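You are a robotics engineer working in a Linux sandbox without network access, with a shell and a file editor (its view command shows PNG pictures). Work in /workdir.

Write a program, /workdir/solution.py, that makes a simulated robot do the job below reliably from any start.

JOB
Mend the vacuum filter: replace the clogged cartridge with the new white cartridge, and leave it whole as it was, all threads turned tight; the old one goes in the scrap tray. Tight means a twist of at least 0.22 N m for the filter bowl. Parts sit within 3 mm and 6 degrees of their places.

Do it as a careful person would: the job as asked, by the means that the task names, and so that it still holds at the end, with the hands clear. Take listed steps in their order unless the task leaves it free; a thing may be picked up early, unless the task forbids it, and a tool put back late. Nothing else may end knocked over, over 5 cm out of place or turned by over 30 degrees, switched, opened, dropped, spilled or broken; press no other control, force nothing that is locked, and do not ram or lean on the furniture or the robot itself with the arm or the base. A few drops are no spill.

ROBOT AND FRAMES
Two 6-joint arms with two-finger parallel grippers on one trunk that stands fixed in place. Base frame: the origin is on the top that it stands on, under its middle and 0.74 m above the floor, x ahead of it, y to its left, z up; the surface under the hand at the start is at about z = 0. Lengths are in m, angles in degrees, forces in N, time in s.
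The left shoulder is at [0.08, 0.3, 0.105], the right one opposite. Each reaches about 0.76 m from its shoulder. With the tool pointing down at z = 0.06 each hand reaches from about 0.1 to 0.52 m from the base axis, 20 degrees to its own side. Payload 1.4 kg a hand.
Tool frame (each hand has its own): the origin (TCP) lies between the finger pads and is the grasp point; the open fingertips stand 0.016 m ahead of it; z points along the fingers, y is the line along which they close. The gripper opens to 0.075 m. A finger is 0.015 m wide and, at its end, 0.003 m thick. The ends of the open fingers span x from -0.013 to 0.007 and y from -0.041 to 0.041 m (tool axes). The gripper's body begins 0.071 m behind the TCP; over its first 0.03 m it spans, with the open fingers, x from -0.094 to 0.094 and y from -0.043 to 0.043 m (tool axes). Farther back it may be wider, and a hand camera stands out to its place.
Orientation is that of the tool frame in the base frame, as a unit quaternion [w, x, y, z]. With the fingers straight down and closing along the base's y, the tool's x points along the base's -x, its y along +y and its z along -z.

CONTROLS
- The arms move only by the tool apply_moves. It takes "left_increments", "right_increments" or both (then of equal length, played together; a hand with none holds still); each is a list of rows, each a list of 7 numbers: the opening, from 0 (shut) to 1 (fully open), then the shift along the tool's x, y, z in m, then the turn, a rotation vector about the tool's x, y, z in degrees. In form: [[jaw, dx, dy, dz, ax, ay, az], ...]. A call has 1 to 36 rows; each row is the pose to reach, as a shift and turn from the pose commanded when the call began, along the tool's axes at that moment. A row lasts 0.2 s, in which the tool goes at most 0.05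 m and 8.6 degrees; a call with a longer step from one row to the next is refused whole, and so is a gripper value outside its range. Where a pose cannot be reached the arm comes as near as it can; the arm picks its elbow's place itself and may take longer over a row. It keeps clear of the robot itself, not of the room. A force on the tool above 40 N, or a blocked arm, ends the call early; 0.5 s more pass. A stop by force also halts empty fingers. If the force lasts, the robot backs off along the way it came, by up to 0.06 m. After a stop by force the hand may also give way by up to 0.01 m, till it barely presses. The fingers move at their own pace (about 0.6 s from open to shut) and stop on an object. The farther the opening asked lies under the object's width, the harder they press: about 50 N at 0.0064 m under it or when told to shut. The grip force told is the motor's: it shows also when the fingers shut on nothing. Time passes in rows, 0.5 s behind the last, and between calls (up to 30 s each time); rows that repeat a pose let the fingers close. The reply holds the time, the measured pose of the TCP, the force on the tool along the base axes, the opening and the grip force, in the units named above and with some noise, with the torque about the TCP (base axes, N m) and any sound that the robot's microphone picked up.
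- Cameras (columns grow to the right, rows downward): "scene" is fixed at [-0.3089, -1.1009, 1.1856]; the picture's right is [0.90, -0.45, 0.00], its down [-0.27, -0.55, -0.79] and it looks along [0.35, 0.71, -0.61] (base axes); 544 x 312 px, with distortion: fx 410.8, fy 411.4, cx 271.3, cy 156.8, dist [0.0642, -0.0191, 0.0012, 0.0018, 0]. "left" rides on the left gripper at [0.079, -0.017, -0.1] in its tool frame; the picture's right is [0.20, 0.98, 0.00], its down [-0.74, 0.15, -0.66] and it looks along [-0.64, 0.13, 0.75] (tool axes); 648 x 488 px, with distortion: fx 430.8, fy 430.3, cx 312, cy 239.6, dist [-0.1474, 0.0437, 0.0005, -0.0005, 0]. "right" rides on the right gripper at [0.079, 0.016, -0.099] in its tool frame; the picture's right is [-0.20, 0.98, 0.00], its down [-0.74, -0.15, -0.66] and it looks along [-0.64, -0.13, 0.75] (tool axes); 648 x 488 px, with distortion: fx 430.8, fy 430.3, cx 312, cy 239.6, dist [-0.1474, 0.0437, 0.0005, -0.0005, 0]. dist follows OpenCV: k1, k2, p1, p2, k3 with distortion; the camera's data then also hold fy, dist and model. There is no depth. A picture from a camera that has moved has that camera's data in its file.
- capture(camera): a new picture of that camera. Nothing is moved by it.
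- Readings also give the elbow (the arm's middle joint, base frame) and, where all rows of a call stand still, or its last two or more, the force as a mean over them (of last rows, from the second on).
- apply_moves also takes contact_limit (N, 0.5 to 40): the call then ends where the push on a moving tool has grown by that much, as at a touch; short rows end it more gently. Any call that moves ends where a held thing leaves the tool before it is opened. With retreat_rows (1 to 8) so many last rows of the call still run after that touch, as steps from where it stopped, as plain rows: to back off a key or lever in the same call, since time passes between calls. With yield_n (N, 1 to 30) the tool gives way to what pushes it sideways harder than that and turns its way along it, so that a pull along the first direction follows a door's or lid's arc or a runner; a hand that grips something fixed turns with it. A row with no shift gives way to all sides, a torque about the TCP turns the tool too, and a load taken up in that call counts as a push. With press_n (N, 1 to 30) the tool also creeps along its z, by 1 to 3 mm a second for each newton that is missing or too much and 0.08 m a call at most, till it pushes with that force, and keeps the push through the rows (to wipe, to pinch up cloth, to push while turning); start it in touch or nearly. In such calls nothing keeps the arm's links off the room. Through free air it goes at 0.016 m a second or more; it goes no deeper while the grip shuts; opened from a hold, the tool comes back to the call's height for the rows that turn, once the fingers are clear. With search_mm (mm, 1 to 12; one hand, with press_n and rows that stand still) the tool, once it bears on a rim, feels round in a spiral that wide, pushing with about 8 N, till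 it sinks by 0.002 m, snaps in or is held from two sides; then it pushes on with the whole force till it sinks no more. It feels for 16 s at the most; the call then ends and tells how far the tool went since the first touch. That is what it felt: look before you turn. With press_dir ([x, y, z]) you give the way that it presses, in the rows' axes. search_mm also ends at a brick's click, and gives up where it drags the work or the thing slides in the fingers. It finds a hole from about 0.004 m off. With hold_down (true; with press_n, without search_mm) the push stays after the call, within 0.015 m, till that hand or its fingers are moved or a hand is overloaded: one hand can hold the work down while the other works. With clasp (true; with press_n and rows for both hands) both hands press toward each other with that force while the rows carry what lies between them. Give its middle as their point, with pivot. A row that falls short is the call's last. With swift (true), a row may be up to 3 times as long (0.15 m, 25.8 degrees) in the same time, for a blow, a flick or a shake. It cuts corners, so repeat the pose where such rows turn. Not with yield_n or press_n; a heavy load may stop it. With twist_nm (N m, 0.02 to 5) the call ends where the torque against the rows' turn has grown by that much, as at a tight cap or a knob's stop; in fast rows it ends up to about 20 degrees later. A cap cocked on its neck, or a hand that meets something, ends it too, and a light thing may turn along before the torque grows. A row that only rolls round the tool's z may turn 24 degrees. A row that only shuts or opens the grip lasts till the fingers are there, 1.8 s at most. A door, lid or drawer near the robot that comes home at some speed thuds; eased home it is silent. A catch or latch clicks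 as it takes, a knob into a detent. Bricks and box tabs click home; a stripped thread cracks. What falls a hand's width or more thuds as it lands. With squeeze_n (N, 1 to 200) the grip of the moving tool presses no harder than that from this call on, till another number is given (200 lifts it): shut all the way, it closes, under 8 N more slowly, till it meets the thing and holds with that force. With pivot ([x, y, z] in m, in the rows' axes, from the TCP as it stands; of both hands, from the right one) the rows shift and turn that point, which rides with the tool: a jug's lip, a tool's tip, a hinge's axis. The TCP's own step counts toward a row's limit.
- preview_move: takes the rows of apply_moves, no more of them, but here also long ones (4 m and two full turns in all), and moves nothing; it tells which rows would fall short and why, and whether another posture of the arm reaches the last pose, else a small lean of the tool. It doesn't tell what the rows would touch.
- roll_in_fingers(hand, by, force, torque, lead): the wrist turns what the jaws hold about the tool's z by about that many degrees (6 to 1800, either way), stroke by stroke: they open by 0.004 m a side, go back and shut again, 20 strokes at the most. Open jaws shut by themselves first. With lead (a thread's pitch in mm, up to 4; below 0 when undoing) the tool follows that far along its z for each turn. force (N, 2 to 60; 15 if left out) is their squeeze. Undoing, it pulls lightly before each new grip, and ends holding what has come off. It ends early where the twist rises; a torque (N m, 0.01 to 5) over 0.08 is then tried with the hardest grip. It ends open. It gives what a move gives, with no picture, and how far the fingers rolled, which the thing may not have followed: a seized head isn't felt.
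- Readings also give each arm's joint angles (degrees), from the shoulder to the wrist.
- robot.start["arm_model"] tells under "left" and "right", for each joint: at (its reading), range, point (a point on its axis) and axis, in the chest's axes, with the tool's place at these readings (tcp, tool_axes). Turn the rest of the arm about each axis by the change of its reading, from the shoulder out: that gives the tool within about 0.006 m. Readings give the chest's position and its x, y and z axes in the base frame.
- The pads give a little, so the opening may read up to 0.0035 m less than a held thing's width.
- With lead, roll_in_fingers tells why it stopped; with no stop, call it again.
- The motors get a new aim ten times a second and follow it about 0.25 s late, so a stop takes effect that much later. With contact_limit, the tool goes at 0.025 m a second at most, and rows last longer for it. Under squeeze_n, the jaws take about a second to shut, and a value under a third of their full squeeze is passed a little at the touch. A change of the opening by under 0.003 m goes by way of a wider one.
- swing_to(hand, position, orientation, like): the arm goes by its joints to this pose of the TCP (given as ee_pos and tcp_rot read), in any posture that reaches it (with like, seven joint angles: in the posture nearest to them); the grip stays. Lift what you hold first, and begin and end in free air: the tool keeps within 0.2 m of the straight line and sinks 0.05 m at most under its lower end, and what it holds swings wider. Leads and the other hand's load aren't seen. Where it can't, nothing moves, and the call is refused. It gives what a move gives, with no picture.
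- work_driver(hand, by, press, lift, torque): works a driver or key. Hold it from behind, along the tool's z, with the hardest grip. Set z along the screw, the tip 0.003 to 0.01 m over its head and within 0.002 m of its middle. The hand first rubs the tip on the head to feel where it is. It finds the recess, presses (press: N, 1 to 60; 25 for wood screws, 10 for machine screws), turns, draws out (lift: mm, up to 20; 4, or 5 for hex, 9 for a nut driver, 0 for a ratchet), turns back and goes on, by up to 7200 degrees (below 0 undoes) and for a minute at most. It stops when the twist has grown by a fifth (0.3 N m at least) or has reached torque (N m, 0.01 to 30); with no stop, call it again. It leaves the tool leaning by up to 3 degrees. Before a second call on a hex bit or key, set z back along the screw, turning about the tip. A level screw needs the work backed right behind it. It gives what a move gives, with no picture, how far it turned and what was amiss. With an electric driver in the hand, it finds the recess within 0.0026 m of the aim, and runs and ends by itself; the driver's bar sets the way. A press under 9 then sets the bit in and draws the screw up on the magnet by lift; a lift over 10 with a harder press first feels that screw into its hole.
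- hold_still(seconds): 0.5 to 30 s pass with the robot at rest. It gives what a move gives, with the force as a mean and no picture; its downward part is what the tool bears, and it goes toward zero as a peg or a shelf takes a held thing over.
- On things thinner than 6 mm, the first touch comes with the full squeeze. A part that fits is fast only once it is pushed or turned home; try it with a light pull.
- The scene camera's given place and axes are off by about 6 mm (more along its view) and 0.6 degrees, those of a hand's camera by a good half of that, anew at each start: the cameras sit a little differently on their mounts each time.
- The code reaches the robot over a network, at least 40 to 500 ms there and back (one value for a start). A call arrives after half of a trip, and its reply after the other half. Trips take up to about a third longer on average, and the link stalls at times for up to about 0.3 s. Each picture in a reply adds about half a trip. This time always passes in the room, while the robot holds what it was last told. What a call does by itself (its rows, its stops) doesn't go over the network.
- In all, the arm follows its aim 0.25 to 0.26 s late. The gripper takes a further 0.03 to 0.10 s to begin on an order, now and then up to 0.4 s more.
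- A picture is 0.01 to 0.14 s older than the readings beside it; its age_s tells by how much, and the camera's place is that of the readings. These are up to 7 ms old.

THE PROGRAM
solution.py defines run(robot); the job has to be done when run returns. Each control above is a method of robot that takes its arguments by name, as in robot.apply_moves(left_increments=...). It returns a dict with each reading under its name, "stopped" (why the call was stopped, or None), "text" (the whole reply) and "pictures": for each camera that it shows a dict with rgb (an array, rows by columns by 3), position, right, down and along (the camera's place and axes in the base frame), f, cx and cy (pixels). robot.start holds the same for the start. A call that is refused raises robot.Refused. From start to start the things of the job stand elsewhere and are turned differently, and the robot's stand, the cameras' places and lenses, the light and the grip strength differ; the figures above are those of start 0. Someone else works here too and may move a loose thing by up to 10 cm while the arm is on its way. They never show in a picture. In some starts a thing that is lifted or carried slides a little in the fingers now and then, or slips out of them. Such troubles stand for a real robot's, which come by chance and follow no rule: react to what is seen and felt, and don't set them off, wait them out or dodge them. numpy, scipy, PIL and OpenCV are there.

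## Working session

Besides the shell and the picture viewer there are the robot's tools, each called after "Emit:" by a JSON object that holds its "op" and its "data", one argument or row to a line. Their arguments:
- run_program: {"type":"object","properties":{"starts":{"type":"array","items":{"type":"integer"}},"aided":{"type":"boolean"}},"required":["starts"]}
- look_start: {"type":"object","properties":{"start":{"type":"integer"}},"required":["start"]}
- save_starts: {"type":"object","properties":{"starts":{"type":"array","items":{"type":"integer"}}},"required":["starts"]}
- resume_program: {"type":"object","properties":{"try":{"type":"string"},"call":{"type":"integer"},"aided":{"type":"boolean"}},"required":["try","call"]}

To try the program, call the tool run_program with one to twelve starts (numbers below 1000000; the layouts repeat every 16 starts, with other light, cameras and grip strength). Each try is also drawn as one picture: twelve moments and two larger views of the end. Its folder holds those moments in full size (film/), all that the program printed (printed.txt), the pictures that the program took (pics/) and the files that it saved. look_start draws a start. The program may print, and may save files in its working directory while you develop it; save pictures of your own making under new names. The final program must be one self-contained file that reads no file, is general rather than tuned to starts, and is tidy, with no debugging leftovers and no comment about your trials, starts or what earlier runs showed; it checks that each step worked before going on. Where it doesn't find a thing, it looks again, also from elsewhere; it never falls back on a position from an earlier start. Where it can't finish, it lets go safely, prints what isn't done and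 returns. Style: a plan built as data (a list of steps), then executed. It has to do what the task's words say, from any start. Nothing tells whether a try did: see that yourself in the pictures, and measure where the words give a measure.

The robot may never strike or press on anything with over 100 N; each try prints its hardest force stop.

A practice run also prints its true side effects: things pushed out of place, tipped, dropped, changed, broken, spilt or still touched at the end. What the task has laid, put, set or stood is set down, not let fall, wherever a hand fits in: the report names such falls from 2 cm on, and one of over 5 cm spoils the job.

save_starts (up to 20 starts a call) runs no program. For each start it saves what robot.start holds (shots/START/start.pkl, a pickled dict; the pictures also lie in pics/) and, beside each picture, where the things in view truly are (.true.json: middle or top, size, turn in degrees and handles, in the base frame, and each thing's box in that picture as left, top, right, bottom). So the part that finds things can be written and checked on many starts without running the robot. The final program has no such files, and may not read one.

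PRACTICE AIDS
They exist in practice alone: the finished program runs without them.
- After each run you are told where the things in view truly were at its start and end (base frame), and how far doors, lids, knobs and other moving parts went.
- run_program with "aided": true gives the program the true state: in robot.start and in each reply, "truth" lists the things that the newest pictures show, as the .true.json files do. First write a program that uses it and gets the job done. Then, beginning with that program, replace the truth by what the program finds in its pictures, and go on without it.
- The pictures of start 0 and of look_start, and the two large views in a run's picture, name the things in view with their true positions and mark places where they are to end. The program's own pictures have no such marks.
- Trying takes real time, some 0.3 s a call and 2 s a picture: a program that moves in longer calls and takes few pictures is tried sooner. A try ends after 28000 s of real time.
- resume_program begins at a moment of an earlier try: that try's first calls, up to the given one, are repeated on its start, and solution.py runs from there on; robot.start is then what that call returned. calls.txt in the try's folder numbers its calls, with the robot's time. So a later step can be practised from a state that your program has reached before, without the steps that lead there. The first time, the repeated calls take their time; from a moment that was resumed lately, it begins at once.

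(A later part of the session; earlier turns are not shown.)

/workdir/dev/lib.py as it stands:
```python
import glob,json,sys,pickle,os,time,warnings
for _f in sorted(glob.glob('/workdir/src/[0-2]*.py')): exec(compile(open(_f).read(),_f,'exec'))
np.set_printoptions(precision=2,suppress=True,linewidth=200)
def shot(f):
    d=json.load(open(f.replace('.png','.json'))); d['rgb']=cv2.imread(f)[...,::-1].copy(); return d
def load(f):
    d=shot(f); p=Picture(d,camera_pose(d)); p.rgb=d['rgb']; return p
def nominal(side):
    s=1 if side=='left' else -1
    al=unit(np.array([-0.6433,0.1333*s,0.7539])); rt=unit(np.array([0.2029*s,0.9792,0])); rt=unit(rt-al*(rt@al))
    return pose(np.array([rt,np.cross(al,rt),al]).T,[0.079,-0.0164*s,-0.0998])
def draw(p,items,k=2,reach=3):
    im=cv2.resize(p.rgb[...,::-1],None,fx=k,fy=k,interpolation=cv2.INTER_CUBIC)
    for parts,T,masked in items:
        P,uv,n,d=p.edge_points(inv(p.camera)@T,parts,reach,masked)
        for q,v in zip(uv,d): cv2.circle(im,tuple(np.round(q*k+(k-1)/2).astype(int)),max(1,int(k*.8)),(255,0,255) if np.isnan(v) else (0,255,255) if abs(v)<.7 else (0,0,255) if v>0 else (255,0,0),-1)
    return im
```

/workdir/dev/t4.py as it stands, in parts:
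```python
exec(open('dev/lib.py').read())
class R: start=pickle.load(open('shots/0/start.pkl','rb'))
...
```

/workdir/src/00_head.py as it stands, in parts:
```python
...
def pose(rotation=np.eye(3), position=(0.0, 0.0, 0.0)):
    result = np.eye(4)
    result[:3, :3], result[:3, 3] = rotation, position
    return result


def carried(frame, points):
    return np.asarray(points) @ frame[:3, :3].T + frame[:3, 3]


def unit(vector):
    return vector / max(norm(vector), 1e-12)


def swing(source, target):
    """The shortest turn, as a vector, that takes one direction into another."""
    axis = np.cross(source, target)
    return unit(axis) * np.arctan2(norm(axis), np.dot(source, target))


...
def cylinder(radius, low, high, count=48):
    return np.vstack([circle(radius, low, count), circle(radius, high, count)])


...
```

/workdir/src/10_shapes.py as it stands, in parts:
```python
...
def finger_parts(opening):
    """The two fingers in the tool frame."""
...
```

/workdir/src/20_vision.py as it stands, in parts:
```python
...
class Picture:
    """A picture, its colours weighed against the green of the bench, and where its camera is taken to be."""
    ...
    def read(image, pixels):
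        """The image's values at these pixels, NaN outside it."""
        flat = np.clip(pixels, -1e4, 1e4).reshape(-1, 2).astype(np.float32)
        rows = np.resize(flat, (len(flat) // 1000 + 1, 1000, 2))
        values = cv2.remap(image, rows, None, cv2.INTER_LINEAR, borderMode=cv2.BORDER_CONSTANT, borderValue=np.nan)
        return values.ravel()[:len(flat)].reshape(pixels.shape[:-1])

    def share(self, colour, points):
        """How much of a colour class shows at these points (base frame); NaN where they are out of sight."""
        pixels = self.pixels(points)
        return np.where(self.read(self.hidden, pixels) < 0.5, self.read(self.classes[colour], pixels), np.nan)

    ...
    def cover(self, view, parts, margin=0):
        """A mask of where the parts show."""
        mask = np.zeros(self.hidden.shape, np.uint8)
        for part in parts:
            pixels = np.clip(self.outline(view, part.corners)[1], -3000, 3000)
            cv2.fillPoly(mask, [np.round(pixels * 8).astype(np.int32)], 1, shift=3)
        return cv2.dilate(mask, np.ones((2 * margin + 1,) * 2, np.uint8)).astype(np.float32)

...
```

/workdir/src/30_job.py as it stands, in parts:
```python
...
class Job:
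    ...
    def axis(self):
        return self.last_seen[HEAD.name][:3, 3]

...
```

Emit:
{"op": "resume_program", "data": {
  "try": "010_start0",
  "call": 220,
  "aided": true
}}

```text
start 0: the program ran to its end; ended at 458 s after 49 calls; force stops 0; side effects: none; picture: runs/011_start0/film.png
truly, at the start (base frame, m): white cartridge middle [0.2, 0.012, 0.024], turned -123.0 degrees; filter bowl middle [0.32, 0.1, 0.074], turned -90.0 degrees; clogged cartridge middle [0.32, 0.1, 0.076], turned -90.0 degrees; scrap tray top [0.263, 0.241, 0.004], turned -85.0 degrees; red cap middle [0.31, 0.395, 0.008], turned -180.0 degrees; scrap tray middle [0.263, 0.241, 0.018], turned -85.0 degrees; blue plug middle [0.37, 0.454, 0.008], turned -90.0 degrees; suction cup pack middle [0.18, -0.26, 0.018], turned -80.0 degrees; leaflet middle [0.58, 0.092, 0.133], turned -86.0 degrees; blue plug middle [0.37, 0.542, 0.008], turned -90.0 degrees; blue lead middle [0.254, 0.498, 0.003]; black plug middle [0.37, 0.59, 0.008], turned -90.0 degrees; black lead middle [0.254, 0.634, 0.003]; black plug middle [0.37, 0.678, 0.008], turned -90.0 degrees
truly, at the end (base frame, m): white cartridge middle [0.32, 0.1, 0.076], turned -98.0 degrees; filter bowl middle [0.32, 0.1, 0.074], turned -74.0 degrees; clogged cartridge middle [0.262, 0.242, 0.028], turned -58.0 degrees; scrap tray top [0.263, 0.241, 0.004], turned -85.0 degrees; scrap tray middle [0.263, 0.241, 0.018], turned -85.0 degrees; leaflet middle [0.58, 0.092, 0.133], turned -86.0 degrees; suction cup pack middle [0.18, -0.26, 0.018], turned -80.0 degrees; blue plug middle [0.37, 0.454, 0.008], turned -90.0 degrees; blue lead middle [0.254, 0.498, 0.003]
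start yaw -96.6 Tz -0.13 g 27.1 bowl -70.0 stopped in row 31 (left hand): the torque grew by the amount asked; the commande
back yaw 4.4 Tz 0.02 g 0.0 bowl -70.0 
grip yaw 4.3 Tz -0.05 g 29.0 bowl -70.0 
t0 yaw 3.1 Tz 0.32 g 28.9 bowl -71.0 
t1 yaw 0.3 Tz 0.34 g 28.9 bowl -74.0 
t2 yaw -0.7 Tz 0.75 g 29.0 bowl -74.0 
t3 yaw -1.9 Tz 1.05 g 29.6 bowl -74.0 
t4 yaw -5.4 Tz 0.94 g 31.7 bowl -74.0 
t5 yaw -9.7 Tz 0.77 g 29.6 bowl -74.0 
t6 yaw -13.6 Tz 0.52 g 28.0 bowl -74.0 
t7 yaw -17.4 Tz 0.53 g 28.8 bowl -74.0 
t8 yaw -19.0 Tz 0.71 g 27.5 bowl -74.0 
t9 yaw -22.0 Tz 0.69 g 26.8 bowl -74.0 
t10 yaw -25.6 Tz 0.58 g 27.2 bowl -74.0 
t11 yaw -30.8 Tz 0.2 g 26.4 bowl -74.0 
t12 yaw -36.1 Tz 0.32 g 28.7 bowl -74.0 
t13 yaw -44.2 Tz 0.02 g 27.5 bowl -74.0 
t14 yaw -49.9 Tz 0.0 g 6.3 bowl -74.0 
t15 yaw -53.0 Tz 0.01 g 38.5 bowl -74.0 stopped in row 3 (left hand): the held thing left the tool; the commanded pose i
t16 yaw -58.6 Tz 0.04 g 38.5 bowl -74.0 
t17 yaw -64.7 Tz 0.04 g 38.2 bowl -74.0 
t18 yaw -70.7 Tz 0.08 g 38.5 bowl -74.0 
t19 yaw -76.7 Tz 0.06 g 38.6 bowl -74.0 
open yaw -77.1 Tz -0.01 g 0.0 bowl -74.0
```

```bash
cd /workdir; cat >> dev/lib.py <<'E'
SH={s.name:s for s in (WHITE,CLOGGED,BOWL,TRAY,HEAD)}
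def looks(run):
    log=pickle.load(open(f'/workdir/runs/{run}/log.pkl','rb'))
    fs=[f for f in sorted(glob.glob(f'/workdir/runs/{run}/pics/*.png')) if 'scene' not in f and '/000_' not in f]
    assert len(fs)>=len(log),(len(fs),len(log))
    for e,f in zip(log,fs): e['file']=f
    return log
def pic(e,mask_load=True):
    d=shot(e['file']); p=Picture(d,e['camera']); p.rgb=d['rgb']; p.hidden[int(.84*488):]=1
    p.hidden=np.maximum(p.hidden,p.cover(inv(e['mount']),finger_parts(e['opening']),3))
    if e['load'] and mask_load: p.hidden=np.maximum(p.hidden,p.cover(inv(e['mount'])@e['load'][1],SH[e['load'][0]].parts,3))
    return p
def truth(e,name):
    for x in e['truth'] or []:
        if name in x['name'] and 'centre' in x: return np.array(x['centre']),x['yaw'],x['tilt']
E
cat > dev/t5.py <<'E'
exec(open('dev/lib.py').read())
for run in sys.argv[1:]:
    L=looks(run); axis=truth(L[0],'clog')[0]*[1,1,0]; print(run)
    for e in L:
        if 'found' not in e or norm(e['found'][:2,3]-axis[:2])>.025: continue
        p=pic(e); m=p.fit(HEAD.parts+[Part(cylinder(.028,.052,.107))],inv(pose())@e['found'],[.01]*3+[3*DEG]*3,20)
        H=m.pose; out=''
        fw=unit(-(e['tool'][:3,0])*[1,1,0]); Rh=np.array([fw,np.cross(UP,fw),UP])
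        for nm,shape,z in (('bowl',BOWL,.04),('clog',CLOGGED,.052),('white',WHITE,.052)):
            t=truth(e,nm); on=t is not None and norm(t[0][:2]-axis[:2])<.004
            held=e['load'] and nm in e['load'][0]
            if held and on:
                D=inv(H)@e['tool']@e['load'][1]; out+=f" | HELD {nm} {Rh@(D[:3,3]-(t[0]-axis-UP*shape.height/2))*1000} tilt {Rh@swing(UP,D[:3,2])/DEG}"
            elif not held and (nm!='clog' or norm(truth(e,'bowl')[0][:2]-axis[:2])>.01 if truth(e,'bowl') else True):
                b=p.fit(shape.parts,H@pose(position=UP*z),[.002,.002,.004,1.5*DEG,1.5*DEG,1e-4],8); D=inv(H)@b.pose
                body=np.nanmean(p.share(shape.probes[1][0],carried(H@pose(position=UP*z),shape.probes[1][1])))
                out+=f" | {nm} {'ON ' if on else 'off'} {b.share:.2f} {b.count} c{body:.2f}"+(f" {Rh@(D[:3,3]-UP*z)*1000}" if on else '')
        print(e['n'],'z%.0f'%(e['tool'][2,3]*1000),'%.2f'%m.share,out.replace('  ',' '))
E
sed -i 's/precision=2/precision=1/' dev/lib.py; python dev/t5.py 010_start0 010_start1 010_start2 2>&1 | cut -c1-190 | awk '!/HELD/ || 1' | head -80
```

```text
/workdir/dev/t5.py:16: RuntimeWarning: Mean of empty slice
  body=np.nanmean(p.share(shape.probes[1][0],carried(H@pose(position=UP*z),shape.probes[1][1])))
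010_start0
5 z155 0.95  | bowl ON 0.61 110 c0.76 [ 3.1 0.3 -3.2] | white off 0.40 43 c0.16
7 z154 0.96  | bowl ON 0.62 114 c0.75 [ 3.1 0.6 -3.1] | white off 0.38 40 c0.07
11 z133 0.98  | bowl ON 0.54 119 c0.74 [ 1.9 0.3 -2.8] | white off 0.35 46 c0.15
13 z77 0.92  | bowl ON 0.48 144 c0.79 [ 1.9 0.5 -1.5] | white off 0.40 69 c0.08
16 z75 0.93  | bowl ON 0.41 123 c0.82 [ 1.8 0.3 -1.5] | white off 0.40 73 c0.19
18 z76 0.94  | bowl ON 0.54 159 c0.62 [ 1.9 0.3 -1.6] | white off 0.39 68 c0.07
21 z76 0.90  | bowl ON 0.53 152 c0.58 [ 1.8 0.7 -1.3] | white off 0.38 67 c0.00
24 z76 0.81  | bowl ON 0.47 138 c0.61 [ 2.3 0. -1.8] | white off 0.38 66 c0.02
90 z156 0.95  | bowl off 0.10 18 c0.00 | clog ON 0.80 86 c0.75 [ 1.3 0.2 -1.9] | white off 0.68 73 c0.00
94 z126 0.98  | bowl off 0.08 17 c0.00 | clog ON 0.76 103 c0.57 [ 0.7 0.4 -1.3] | white off 0.62 84 c0.00
96 z82 0.96  | bowl off 0.12 29 c0.00 | clog ON 0.78 132 c0.75 [ 0.9 0.4 -1. ] | white off 0.67 113 c0.00
127 z155 0.97  | bowl off 0.20 16 cnan | clog off 0.00 0 cnan
130 z123 0.98  | bowl off 0.13 18 cnan | clog off 0.00 0 c0.00 | HELD white [ 1.2 0.6 -1.5] tilt [ 0.2 -0.2 0. ]
134 z107 0.98  | bowl off 0.09 13 cnan | clog off 0.00 0 cnan | HELD white [ 1.  0.6 -1.3] tilt [-0. -0.1 0. ]
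136 z80 0.93  | bowl off 0.06 11 c0.00 | clog off 0.00 0 cnan | HELD white [ 0.5 0.2 -0.8] tilt [-0.1 -0.2 0. ]
140 z154 0.95  | bowl off 0.12 20 c0.00 | clog off 0.76 81 c0.00 | white ON 0.76 81 c0.72 [ 1.1 0.1 -2. ]
159 z155 0.96  | clog off 0.00 0 cnan | white ON 0.00 0 cnan [0. 0. 0.]
161 z148 0.99  | white ON 0.60 18 c1.00 [-0.3 0.  0. ]
164 z144 0.98  | HELD bowl [ 2.5 0.4 -2.2] tilt [-0.1 -2.  0. ] | white ON 0.76 22 cnan [-0.5 -0.  0.6]
166 z99 0.97  | HELD bowl [ 1.6 0.4 -1.8] tilt [-0.  0.1 0. ] | white ON 0.00 0 cnan [0. 0. 0.]
168 z94 0.98  | HELD bowl [ 2.1 0.5 -2.2] tilt [-0.2 -0.2 0. ] | white ON 0.00 0 cnan [0. 0. 0.]
172 z94 0.97  | HELD bowl [ 1.3 0.3 -2. ] tilt [-0.2 -0.  0. ] | white ON 0.00 0 cnan [ 0. -0. -0.]
174 z95 0.96  | HELD bowl [ 2.8 0.6 -1.2] tilt [ 0.5 -0.4 0. ] | white ON 0.00 0 cnan [ 0. -0. 0.]
178 z80 0.90  | HELD bowl [ 2.3 0.2 -1.6] tilt [0. 0.2 0. ] | white ON 0.00 0 cnan [-0. 0. 0.]
225 z155 0.96  | bowl ON 0.61 112 c0.71 [ 3.2 0.7 -3.2] | white ON 0.51 56 c0.70 [ 0.9 0.2 -1.7]
010_start1
5 z155 0.97  | bowl ON 0.64 109 c0.93 [ 2.6 0.7 -3.6] | white off 0.40 44 c0.43
7 z155 0.99  | bowl ON 0.64 111 c0.95 [ 2.7 0.5 -3.4] | white off 0.43 47 c0.42
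11 z135 0.98  | bowl ON 0.62 124 c0.95 [ 2.  0.5 -3.2] | white off 0.37 48 c0.49
13 z76 0.98  | bowl ON 0.40 119 c1.00 [ 1.8 0.3 -1.5] | white off 0.46 80 c0.57
16 z76 0.97  | bowl ON 0.50 149 c0.92 [ 1.9 0.1 -2. ] | white off 0.41 73 c0.41
18 z76 0.91  | bowl ON 0.54 161 c0.58 [ 1.7 0.1 -1.2] | white off 0.43 76 c0.22
20 z76 0.97  | bowl ON 0.52 160 c0.82 [ 1.9 0.6 -1.7] | white off 0.45 77 c0.28
22 z75 0.94  | bowl ON 0.23 72 c0.34 [1.1 0.8 1.1] | white off 0.23 42 c0.00
89 z154 0.97  | bowl off 0.12 21 c0.00 | clog ON 0.75 81 c0.67 [ 0.9 0.1 -1.6] | white off 0.65 70 c0.00
93 z126 0.98  | bowl off 0.06 12 c0.04 | clog ON 0.75 101 c0.58 [ 0.4 -0.3 -1.1] | white off 0.62 83 c0.00
95 z83 0.98  | bowl off 0.09 22 c0.14 | clog ON 0.77 120 c0.68 [ 0.5 -0.2 -0.8] | white off 0.65 101 c0.00
142 z154 0.99  | bowl off 0.19 13 cnan | clog off 0.00 0 cnan
145 z122 0.99  | bowl off 0.12 16 cnan | clog off 0.00 0 c0.00 | HELD white [ 0.8 0.8 -0.8] tilt [0.4 0.3 0. ]
149 z106 0.99  | bowl off 0.12 17 cnan | clog off 0.00 0 cnan | HELD white [ 1.3 0.3 -0.8] tilt [ 0.1 -1.3 0. ]
151 z109 0.99  | bowl off 0.10 14 cnan | clog off 0.00 0 cnan | HELD white [ 1.7 0.1 -1. ] tilt [ 0. -0.2 0. ]
152 z109 1.00  | bowl off 0.12 16 cnan | clog off 0.00 0 cnan | HELD white [ 1.7 0.1 -1. ] tilt [ 0. -0.1 0. ]
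153 z109 1.00  | bowl off 0.13 17 cnan | clog off 0.00 0 cnan | HELD white [ 1.7 0.1 -1. ] tilt [-0. -0.1 0. ]
154 z109 1.00  | bowl off 0.12 17 cnan | clog off 0.00 0 cnan | HELD white [ 1.7 0.1 -0.9] tilt [-0. -0.1 0. ]
158 z102 0.99  | bowl off 0.11 15 cnan | clog off 0.00 0 cnan | HELD white [ 1.  0.6 -0.8] tilt [ 0.1 -0.3 0. ]
162 z155 0.98  | bowl off 0.07 11 c0.07 | clog off 0.00 0 c0.00 | white off 0.00 0 c0.02
180 z156 0.98  | clog off 0.00 0 cnan | white off 0.00 0 cnan
182 z147 0.98  | HELD bowl [ 1.8 0.4 -2. ] tilt [-0.1 -0.3 0. ] | white off 0.00 0 c0.00
184 z143 0.99  | HELD bowl [ 2.2 0.2 -1.7] tilt [-0.1 0.1 0. ] | white off 0.00 0 cnan
186 z97 0.99  | HELD bowl [ 1.9 0.4 -1.8] tilt [-0.  0.2 0. ] | white off 0.00 0 cnan
189 z92 0.98  | HELD bowl [ 1.9 0.4 -2. ] tilt [0. 0.3 0. ] | white off 0.00 0 cnan
192 z92 0.99  | HELD bowl [ 2.8 0.2 -1.9] tilt [-0.2 -0.1 0. ] | white off 0.00 0 cnan
194 z92 0.98  | HELD bowl [ 1.9 0.9 -2.2] tilt [0.2 0.1 0. ] | white off 0.00 0 cnan
197 z93 0.98  | HELD bowl [ 2.2 0.9 -1.8] tilt [0.2 0.1 0. ] | white off 0.00 0 cnan
199 z92 0.97  | HELD bowl [ 2.4 0.1 -2.2] tilt [-0.2 -0.2 0. ] | white off 0.00 0 cnan
201 z92 0.94  | white off 0.00 0 cnan
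206 z79 0.91  | HELD bowl [ 2.1 0.2 -1.4] tilt [0.1 0.2 0. ] | white off 0.00 0 cnan
251 z154 0.99  | bowl ON 0.73 128 c0.89 [ 2.8 0.7 -3.1] | white off 0.00 0 c0.36
010_start2
5 z156 1.00  | bowl ON 0.47 90 c1.00 [ 2.8 0.7 -3.6] | white off 0.44 51 c0.73
6 z155 1.00  | bowl ON 0.47 88 c1.00 [ 3.  0.8 -3.9] | white off 0.43 50 c0.74
10 z134 0.98  | bowl ON 0.41 91 c1.00 [ 1.6 0.5 -3.2] | white off 0.37 52 c0.65
12 z77 0.98  | bowl ON 0.37 121 c1.00 [ 1.7 0.4 -2. ] | white off 0.44 84 c0.91
15 z76 0.98  | bowl ON 0.37 119 c0.99 [ 1.9 -0.1 -2.3] | white off 0.42 82 c0.69
17 z76 0.87  | bowl ON 0.41 136 c0.55 [ 1.5 0.2 -1.5] | white off 0.42 82 c0.16
19 z76 0.99  | bowl ON 0.40 132 c0.88 [ 1.4 0.8 -1.4] | white off 0.42 82 c0.50
21 z76 1.00  | bowl ON 0.34 113 c0.61 [-0.2 0.2 0.1] | white off 0.41 80 c0.30
81 z155 0.99  | bowl off 0.12 22 c0.38 | clog ON 0.78 87 c0.65 [ 1.  0.5 -1.7] | white off 0.68 76 c0.00
85 z126 0.99  | bowl off 0.08 18 c0.39 | clog ON 0.73 106 c0.49 [ 0.5 0.3 -1. ] | white off 0.61 89 c0.01
87 z82 0.99  | bowl off 0.14 36 c0.50 | clog ON 0.75 132 c0.68 [ 0.7 0.1 -0.6] | white off 0.64 114 c0.02
121 z155 0.98  | bowl off 0.00 0 cnan | clog off 0.00 0 cnan
124 z123 1.00  | bowl off 0.11 16 cnan | clog off 0.00 0 c0.00 | HELD white [ 0.4 0.7 -0.9] tilt [-0.2 0.1 0. ]
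126 z108 0.99  | bowl off 0.18 27 cnan | clog off 0.00 0 cnan | HELD white [ 0.6 -0.2 -1.1] tilt [0.1 0.1 0. ]
128 z108 1.00  | bowl off 0.14 22 cnan | clog off 0.00 0 cnan | HELD white [ 0.2 0.6 -1.3] tilt [0.1 0.1 0. ]
130 z81 0.98  | bowl off 0.16 32 c0.68 | clog off 0.00 0 cnan | HELD white [ 0.3 0.3 -0.5] tilt [ 0. -0.1 0. ]
134 z156 0.98  | bowl off 0.14 24 c0.48 | clog off 0.74 86 c0.00 | white ON 0.74 86 c0.67 [ 0.6 0.5 -1.5]
```

```bash
cd /workdir; ls; cat build.sh; wc -l src/*.py dev/*; cat src/00_head.py src/10_shapes.py
```

```text
__pycache__
build.sh
dev
pics
runs
shots
solution.py
src
start0
#!/bin/bash
cd /workdir
cat src/*.py > solution.py
for f in "$@"; do cat dev/$f.py >> solution.py; done
python -m py_compile solution.py && wc -l solution.py
   84 src/00_head.py
   82 src/10_shapes.py
  187 src/20_vision.py
  212 src/25_arm.py
  327 src/30_job.py
   72 dev/ba.py
   75 dev/ba2.py
   35 dev/base0.py
   18 dev/cam.py
   51 dev/fing.py
   51 dev/hooks.py
   38 dev/kin.py
    3 dev/lg.sh
   32 dev/lib.py
   12 dev/mont.py
   25 dev/shapefit.py
   18 dev/t1.py
   24 dev/t2.py
   22 dev/t3.py
   11 dev/t4.py
   18 dev/t5.py
   68 dev/vis0.py
 1465 total
"""Mend the vacuum filter: bowl off, clogged cartridge into the scrap tray, white cartridge on, bowl back and tight.

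Lengths are in metres and angles in radians unless a name says otherwise. A pose is a 4 x 4 matrix. The arm's
readings are some degrees and millimetres off, so every grasp and every fit is guided by the hand's camera, in whose
pictures the outlines of the parts are matched to models of their shape.
"""
from collections import namedtuple

import cv2
import numpy as np
from numpy.linalg import inv, norm
from scipy.spatial.transform import Rotation

DEG = np.pi / 180
UP = np.array([0.0, 0.0, 1.0])
DOWN = np.diag([-1.0, 1.0, -1.0])


class Trouble(Exception):
    """A step did not work out; it may be tried again."""


# ------------------------------------------------------------------------------------------------------- geometry

def turn(vector):
    return cv2.Rodrigues(np.array(vector, float))[0]


def turn_of(matrix):
    return Rotation.from_matrix(matrix[:3, :3]).as_rotvec()


def nearest_rotation(matrix):
    left, _, right = np.linalg.svd(matrix)
    return left @ right


def pose(rotation=np.eye(3), position=(0.0, 0.0, 0.0)):
    result = np.eye(4)
    result[:3, :3], result[:3, 3] = rotation, position
    return result


def carried(frame, points):
    return np.asarray(points) @ frame[:3, :3].T + frame[:3, 3]


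def unit(vector):
    return vector / max(norm(vector), 1e-12)


def swing(source, target):
    """The shortest turn, as a vector, that takes one direction into another."""
    axis = np.cross(source, target)
    return unit(axis) * np.arctan2(norm(axis), np.dot(source, target))


def tilt_of(frame):
    return norm(swing(frame[:3, 2], UP))


def wrapped(angle):
    return (angle + np.pi) % (2 * np.pi) - np.pi


def circle(radius, z, count=48):
    angles = np.arange(count) * 2 * np.pi / count
    return np.c_[radius * np.cos(angles), radius * np.sin(angles), np.full(count, z)]


def cylinder(radius, low, high, count=48):
    return np.vstack([circle(radius, low, count), circle(radius, high, count)])


def tube(start, end, radius):
    along = np.subtract(end, start)
    return cylinder(radius, 0, norm(along), 20) @ turn(swing(UP, unit(along + 1e-9))).T + start


def rounded(half_x, half_y, corner):
    """A box's corners, each replaced by the given points."""
    return np.vstack([corner + [i * half_x, j * half_y, 0] for i in (-1, 1) for j in (-1, 1)])


# --------------------------------------------------------------------------------------------------------- shapes

# A part is convex. Its outline is sought by cues: (colour channel, the step in it from inside to outside).
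# `seen` tells where: "clear" of the shape's other parts, "all" round, or on the "near" or "far" side of a disc.
Part = namedtuple("Part", "corners cues seen", defaults=((), "clear"))
# Probes are points that show a certain colour class wherever the shape is seen from.
Shape = namedtuple("Shape", "name parts probes radius height")

ON_BENCH = (("green", 0.2),)
DARK = (("light", 0.05),)

SEAT_Z = 0.052
SPIGOT_Z = 0.072
BOWL_Z = 0.040
TRAY_FLOOR_Z = 0.004
PITCH = 0.002


def head_shape():
    """The filter's head: plate, block, boss and the two hoses, which run along its x."""
    dome = np.vstack([circle(0.0045 * np.cos(a), 0.036 + 0.0045 * np.sin(a), 16) for a in np.linspace(0, 1.5, 5)])
    parts = [Part(rounded(0.0418, 0.0548, np.array([[0, 0, 0.0045]])), ON_BENCH),
             Part(rounded(0.0287, 0.0314, np.vstack([dome, circle(0.0045, 0.005, 16)])), ON_BENCH),
             Part(cylinder(0.024, BOWL_Z, SEAT_Z)), Part(cylinder(0.007, SEAT_Z, SPIGOT_Z, 12))]
    hose, sine, cosine = [], np.sin(np.linspace(0, np.pi / 2, 4)), np.cos(np.linspace(0, np.pi / 2, 4))
    for side in (-1, 1):
        path = np.vstack([[0, 0.049, 0.0226],
                          np.c_[0.0102 * (1 - cosine), 0.0617 + 0.0102 * sine, np.full(4, 0.0226)],
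                          np.c_[0.0603 + 0.0102 * sine, np.full(4, 0.0719), 0.0124 + 0.0102 * cosine],
                          [0.0705, 0.0719, 0.005]]) * [1, side, 1]
        parts += [Part(tube(a, b, 0.00363), (("blue", -0.2),)) for a, b in zip(path, path[1:])]
        parts += [Part(tube([0, side * 0.036, 0.0226], [0, side * 0.05, 0.0226], 0.009)),
                  Part(cylinder(0.008, 0, 0.005, 12) + [0.0705, side * 0.0719, 0])]
        hose += list(np.linspace(path[3], path[6], 7))
    block = np.vstack([rounded(0.025, 0.028, np.array([[0, 0, 0.012], [0, 0, 0.035]])), circle(0.015, 0.02, 6)])
    probes = [("blue", np.array(hose)), ("grey", block), ("bench", circle(0.092, 0.0, 14))]
    return Shape("filter", parts, probes, 0.1, SPIGOT_Z)


def cartridge_shape(name, colour):
    radius, height = 0.018, 0.048
    parts = [Part(cylinder(radius, 0.0003, 0.003), DARK),
             Part(cylinder(radius, height - 0.003, height), DARK + (("red", 0.08),) * (colour == "brown"), "all"),
             Part(cylinder(0.0173, 0.003, height - 0.003), ON_BENCH)]
    around = np.vstack([circle(0.026, z, 10) for z in (0.0, height)])
    body = np.vstack([circle(0.01, z, 4) for z in (0.008, 0.016, 0.024)])
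    return Shape(name, parts, [("dark", circle(0.012, height, 8)), (colour, body), ("bench", around)], radius, height)


def bowl_shape():
    radius, height, ring = 0.027, 0.068, 0.014
    glass = np.vstack([cylinder(radius, ring, height - 0.001), circle(radius - 0.0007, height)])
    parts = [Part(cylinder(0.0283, 0.0003, ring), DARK, "all"),
             Part(circle(0.0241, ring), (("light", -0.06),), "near"),
             Part(circle(0.0241, 0.0003), (("light", -0.06),), "far"),
             Part(glass, (("green", 0.1), ("light", -0.04)))]
    around = np.vstack([circle(0.038, z, 10) for z in (0.0, height)])
    probes = [("dark", circle(0.026, 0.007, 12)), ("haze", circle(0.015, height, 8)), ("bench", around)]
    return Shape("bowl", parts, probes, radius, height)


def tray_shape():
    corner = np.vstack([circle(0.0082, z, 24) for z in (0.003, 0.0342)])
    floor = np.vstack([rounded(w, w, np.array([[0, 0, 0.02]])) for w in (0.015, 0.035, 0.047)])
    return Shape("scrap tray", [Part(rounded(0.0465, 0.0465, corner), (("red", -0.15),))],
                 [("red", floor), ("bench", circle(0.088, 0.018, 12))], 0.075, 0.035)


def finger_parts(opening):
    """The two fingers in the tool frame."""
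    tip = np.array([[0.007, 0, 0.0151], [0.007, 0.002, 0.0151], [-0.0063, 0, 0.0151], [-0.0063, 0.002, 0.0151]])
    knee = np.array([[0.007, 0, -0.0127], [0.007, 0.0069, -0.0127], [-0.0274, 0, -0.0127]])
    root = np.array([[0.007, 0, -0.05], [0.007, 0.0225, -0.05], [-0.0434, 0, -0.05]])
    base = root * [1, 1.3, 1] - 0.03 * UP
    return [Part((np.vstack(corners) + [0, opening / 2, 0]) * [1, side, 1], cues) for side in (-1, 1)
            for corners, cues in (((tip, knee), DARK), ((knee, root), DARK), ((root, base), ()))]


HEAD, BOWL, TRAY = head_shape(), bowl_shape(), tray_shape()
WHITE, CLOGGED = cartridge_shape("white cartridge", "pale"), cartridge_shape("clogged cartridge", "brown")
```

```bash
cd /workdir; cat src/20_vision.py
```

```text
# --------------------------------------------------------------------------------------------------------- vision

Match = namedtuple("Match", "pose share count")


def ramp(values, low, high):
    return np.clip((values - low) / (high - low), 0, 1).astype(np.float32)


def camera_pose(shot):
    return pose(nearest_rotation(np.array([shot["right"], shot["down"], shot["along"]], float).T), shot["position"])


class Picture:
    """A picture, its colours weighed against the green of the bench, and where its camera is taken to be."""

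    def __init__(self, shot, camera):
        self.camera = camera
        self.focus = np.array([shot["f"], shot.get("fy", shot["f"])], float)
        self.middle = np.array([shot["cx"], shot["cy"]], float)
        self.distortion = np.array(shot.get("dist", np.zeros(5)), float)
        rgb = cv2.GaussianBlur(np.asarray(shot["rgb"], np.float32), (0, 0), 0.7) + 4
        red, green, blue = cv2.split(np.log(cv2.GaussianBlur(rgb, (0, 0), 0.8)))
        hue, warmth = green - (red + blue) / 2, red - blue
        bench = (hue > 0.08) & (hue < 0.3) & (abs(warmth) < 0.4) & (rgb[..., 1] > 60)
        if bench.sum() < 200:
            raise Trouble("the bench is not in the picture")
        hue, warmth = hue / np.median(hue[bench]), warmth - np.median(warmth[bench])
        red, green, blue = cv2.split(rgb / np.median(rgb[bench], axis=0) * np.float32([0.96, 1.08, 0.96]))
        light = (red + green + blue) / 3
        plain = ramp(abs(warmth), 0.45, 0.25)
        grey = plain * ramp(hue, 0.65, 0.4) * ramp(hue, -1.5, -0.8)
        near = np.ones((5, 5), np.uint8)
        self.maps = {"light": light, "green": (green - (red + blue) / 2) / 0.12,
                     "blue": (blue - red) / 0.8, "red": (red - green) / 0.7}
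        self.classes = {"bench": plain * ramp(hue, 0.6, 0.8) * ramp(light, 0.3, 0.45),
                        "grey": grey,
                        "haze": plain * ramp(hue, 0.85, 0.7) * ramp(light, 0.55, 0.7),
                        "dark": plain * ramp(light, 0.75, 0.55),
                        "pale": cv2.dilate(grey * ramp(light, 0.6, 0.85), near),
                        "blue": cv2.dilate(ramp(warmth, -0.4, -0.7), near),
                        "red": ramp(warmth, 0.4, 0.7) * ramp(hue, -0.8, -1.6),
                        "brown": cv2.dilate(ramp(warmth, 0.4, 0.7) * ramp(hue, -0.5, 0.2), near)}
        self.hidden = np.zeros_like(light)

    def project(self, points):
        """Pixels of points that are given in the camera's frame."""
        flat = points[..., :2] / np.maximum(points[..., 2:], 1e-3)
        x, y = flat[..., :1], flat[..., 1:]
        k1, k2, p1, p2, k3 = self.distortion
        r2 = np.minimum(x * x + y * y, 1.5)
        skew = np.concatenate([2 * p1 * x * y + p2 * 2 * x * x + p2 * r2, 2 * p2 * x * y + p1 * 2 * y * y + p1 * r2], -1)
        return (flat * (1 + r2 * (k1 + r2 * (k2 + r2 * k3))) + np.clip(skew, -0.1, 0.1)) * self.focus + self.middle

    def pixels(self, points):
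        return self.project(carried(inv(self.camera), points))

    @staticmethod
    def read(image, pixels):
        """The image's values at these pixels, NaN outside it."""
        flat = np.clip(pixels, -1e4, 1e4).reshape(-1, 2).astype(np.float32)
        rows = np.resize(flat, (len(flat) // 1000 + 1, 1000, 2))
        values = cv2.remap(image, rows, None, cv2.INTER_LINEAR, borderMode=cv2.BORDER_CONSTANT, borderValue=np.nan)
        return values.ravel()[:len(flat)].reshape(pixels.shape[:-1])

    def share(self, colour, points):
        """How much of a colour class shows at these points (base frame); NaN where they are out of sight."""
        pixels = self.pixels(points)
        return np.where(self.read(self.hidden, pixels) < 0.5, self.read(self.classes[colour], pixels), np.nan)

    def outline(self, view, corners):
        """Points along a convex part's outline, their pixels and the outward normals there."""
        inside = carried(view, corners)
        flat = inside[:, :2] / np.maximum(inside[:, 2:], 1e-3) * self.focus
        hull = cv2.convexHull(flat.astype(np.float32), returnPoints=False)[:, 0]
        hull = np.r_[hull, hull[0]]
        length = np.r_[0, np.cumsum(norm(np.diff(flat[hull], axis=0), axis=1))]
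        count = int(np.clip(length[-1] / 4, 16, 300))
        at = (np.arange(count) + 0.5) * length[-1] / count
        points = np.column_stack([np.interp(at, length, column) for column in corners[hull].T])
        pixels = self.project(carried(view, points))
        along = np.roll(pixels, -1, axis=0) - np.roll(pixels, 1, axis=0)
        return points, pixels, along[:, ::-1] * [1, -1] / np.maximum(norm(along, axis=1, keepdims=True), 1e-9)

    def cover(self, view, parts, margin=0):
        """A mask of where the parts show."""
        mask = np.zeros(self.hidden.shape, np.uint8)
        for part in parts:
            pixels = np.clip(self.outline(view, part.corners)[1], -3000, 3000)
            cv2.fillPoly(mask, [np.round(pixels * 8).astype(np.int32)], 1, shift=3)
        return cv2.dilate(mask, np.ones((2 * margin + 1,) * 2, np.uint8)).astype(np.float32)

    def nearest_edges(self, pixels, normals, cues, reach):
        """How far out along each normal the cues' edge lies; NaN where there is none."""
        at = np.arange(-reach - 1.5, reach + 1.6, 0.5)
        sideways = normals[:, ::-1] * [1.2, -1.2]
        grid = (pixels[:, None] + normals[:, None] * at[:, None])[None] + np.array([-1, 0, 1])[:, None, None, None] \
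            * sideways[None, :, None]
        strength = 0
        for channel, step in cues:
            profile = self.read(self.maps[channel], grid).mean(axis=0)
            strength = np.maximum(strength, np.nan_to_num(profile[:, 4:] - profile[:, :-4]) / step)
        at, before, peak, after = at[3:-3], strength[:, :-2], strength[:, 1:-1], strength[:, 2:]
        merit = np.sqrt(peak) * (peak > 1) * (peak >= before) * (peak >= after) / (1 + (at / reach) ** 2)
        best = np.arange(len(pixels)), merit.argmax(axis=1)
        shift = 0.25 * (before[best] - after[best]) / np.minimum(before[best] - 2 * peak[best] + after[best], -1e-6)
        return np.where(merit[best] > 0, at[best[1]] + shift, np.nan)

    def edge_points(self, view, parts, reach, masked):
        """Outline points that should be in sight, with their pixels, normals and distances to the picture's edges."""
        cover = self.cover(view, parts)
        rows = []
        for part in (part for part in parts if part.cues):
            points, pixels, normals = self.outline(view, part.corners)
            keep = self.read(self.hidden * masked, pixels + 3 * normals) + self.read(self.hidden * masked, pixels) < 0.1
            if part.seen == "clear":
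                keep &= self.read(cover, pixels + 2 * normals) + self.read(cover, pixels + 4 * normals) < 0.4
            elif part.seen != "all":
                lower = ((self.project(carried(view, points - 0.002 * UP)) - pixels) * normals).sum(axis=1)
                keep &= lower > 1.5 if part.seen == "near" else lower < -1.5
            points, pixels, normals = points[keep], pixels[keep], normals[keep]
            rows.append((points, pixels, normals, self.nearest_edges(pixels, normals, part.cues, reach)))
        return [np.concatenate(column) for column in zip(*rows)]

    def fit(self, parts, guess, doubt, reach=12, masked=True):
        """Move a shape from its guessed pose (base frame) till its outline lies on the picture's edges.

        `doubt` holds how far the guess may be off: three shifts and three turns, along the shape's own axes.
        """
        start, change = inv(self.camera) @ guess, np.zeros(6)

        def view_at(values):
            return start @ pose(turn(values[3:]), values[:3])

        for reach in np.maximum(reach * np.array([1, 0.8, 0.55, 0.35, 0.25, 0.15, 0.1, 0.1]), 2.5).round():
            points, pixels, normals, offsets = self.edge_points(view_at(change), parts, reach, masked)
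            found = np.isfinite(offsets)
            if found.sum() < 12:
                return Match(guess, 0.0, 0)
            points, normals, edges = points[found], normals[found], (pixels + normals * offsets[:, None])[found]

            def misses(values):
                return ((self.project(carried(view_at(values), points)) - edges) * normals).sum(axis=1)

            for scale in (0.5 * reach, 0.3 * reach, 0.2 * reach):
                miss = misses(change)
                slopes = np.column_stack([(misses(change + step) - miss) / 1e-5 for step in np.eye(6) * 1e-5])
                weights = 1 / (1 + (miss / scale) ** 2) / (3 * scale) ** 2
                change -= np.linalg.solve(slopes.T * weights @ slopes + np.diag(1 / np.square(doubt)),
                                          slopes.T * weights @ miss + change / np.square(doubt))
        good = int((abs(misses(change)) < 1.2).sum())
        return Match(self.camera @ view_at(change), good / len(found), good)

    def likeness(self, shape, frames, places):
        """How well the colours at a shape's probes agree with it, for one pose shifted to each of many places."""
        score = 1.0
        for colour, probes in shape.probes:
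            shown = self.share(colour, places[:, None] + carried(frames, probes))
            score = score * (0.05 + np.nansum(shown, axis=1) / (0.5 * len(probes) + 0.5 * np.isfinite(shown).sum(axis=1)))
        return score ** (1 / len(shape.probes))

    def candidates(self, shape, attitudes, near=None, within=1.0, most=4):
        """The likeliest poses of a shape that rests on the bench in one of the given attitudes."""
        x, y = np.meshgrid(np.arange(0.0, 0.62, 0.004), np.arange(-0.6, 0.7, 0.004))
        places = np.c_[x.ravel(), y.ravel(), np.zeros(x.size)]
        if near is not None:
            places = places[norm(places[:, :2] - near[:2], axis=1) < within]
        places = places[self.share("bench", places + UP * min(shape.radius, 0.02)) < 0.7]
        if not len(places):
            return []
        scores = np.array([self.likeness(shape, attitude, places) for attitude in attitudes])
        found = []
        while len(found) < most and scores.max() > 0.3:
            which, where = np.unravel_index(scores.argmax(), scores.shape)
            found.append(pose(position=places[where]) @ attitudes[which])
            scores[:, norm(places - places[where], axis=1) < 0.02] = 0
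        return found

    def find(self, shape, attitudes, near=None, within=1.0):
        """The pose of a shape that rests on the bench, or None."""
        doubt = [0.01, 0.01, 0.01, 3 * DEG, 3 * DEG, 8 * DEG if len(attitudes) > 1 else 1e-4]
        matches = [self.fit(shape.parts, guess, doubt, 16) for guess in self.candidates(shape, attitudes, near, within)]
        matches = [match for match in matches if match.share > 0.6 and match.count > 30
                   and self.likeness(shape, match.pose, np.zeros((1, 3)))[0] > 0.48]
        return max(matches, key=lambda match: match.share * match.count).pose if matches else None
```

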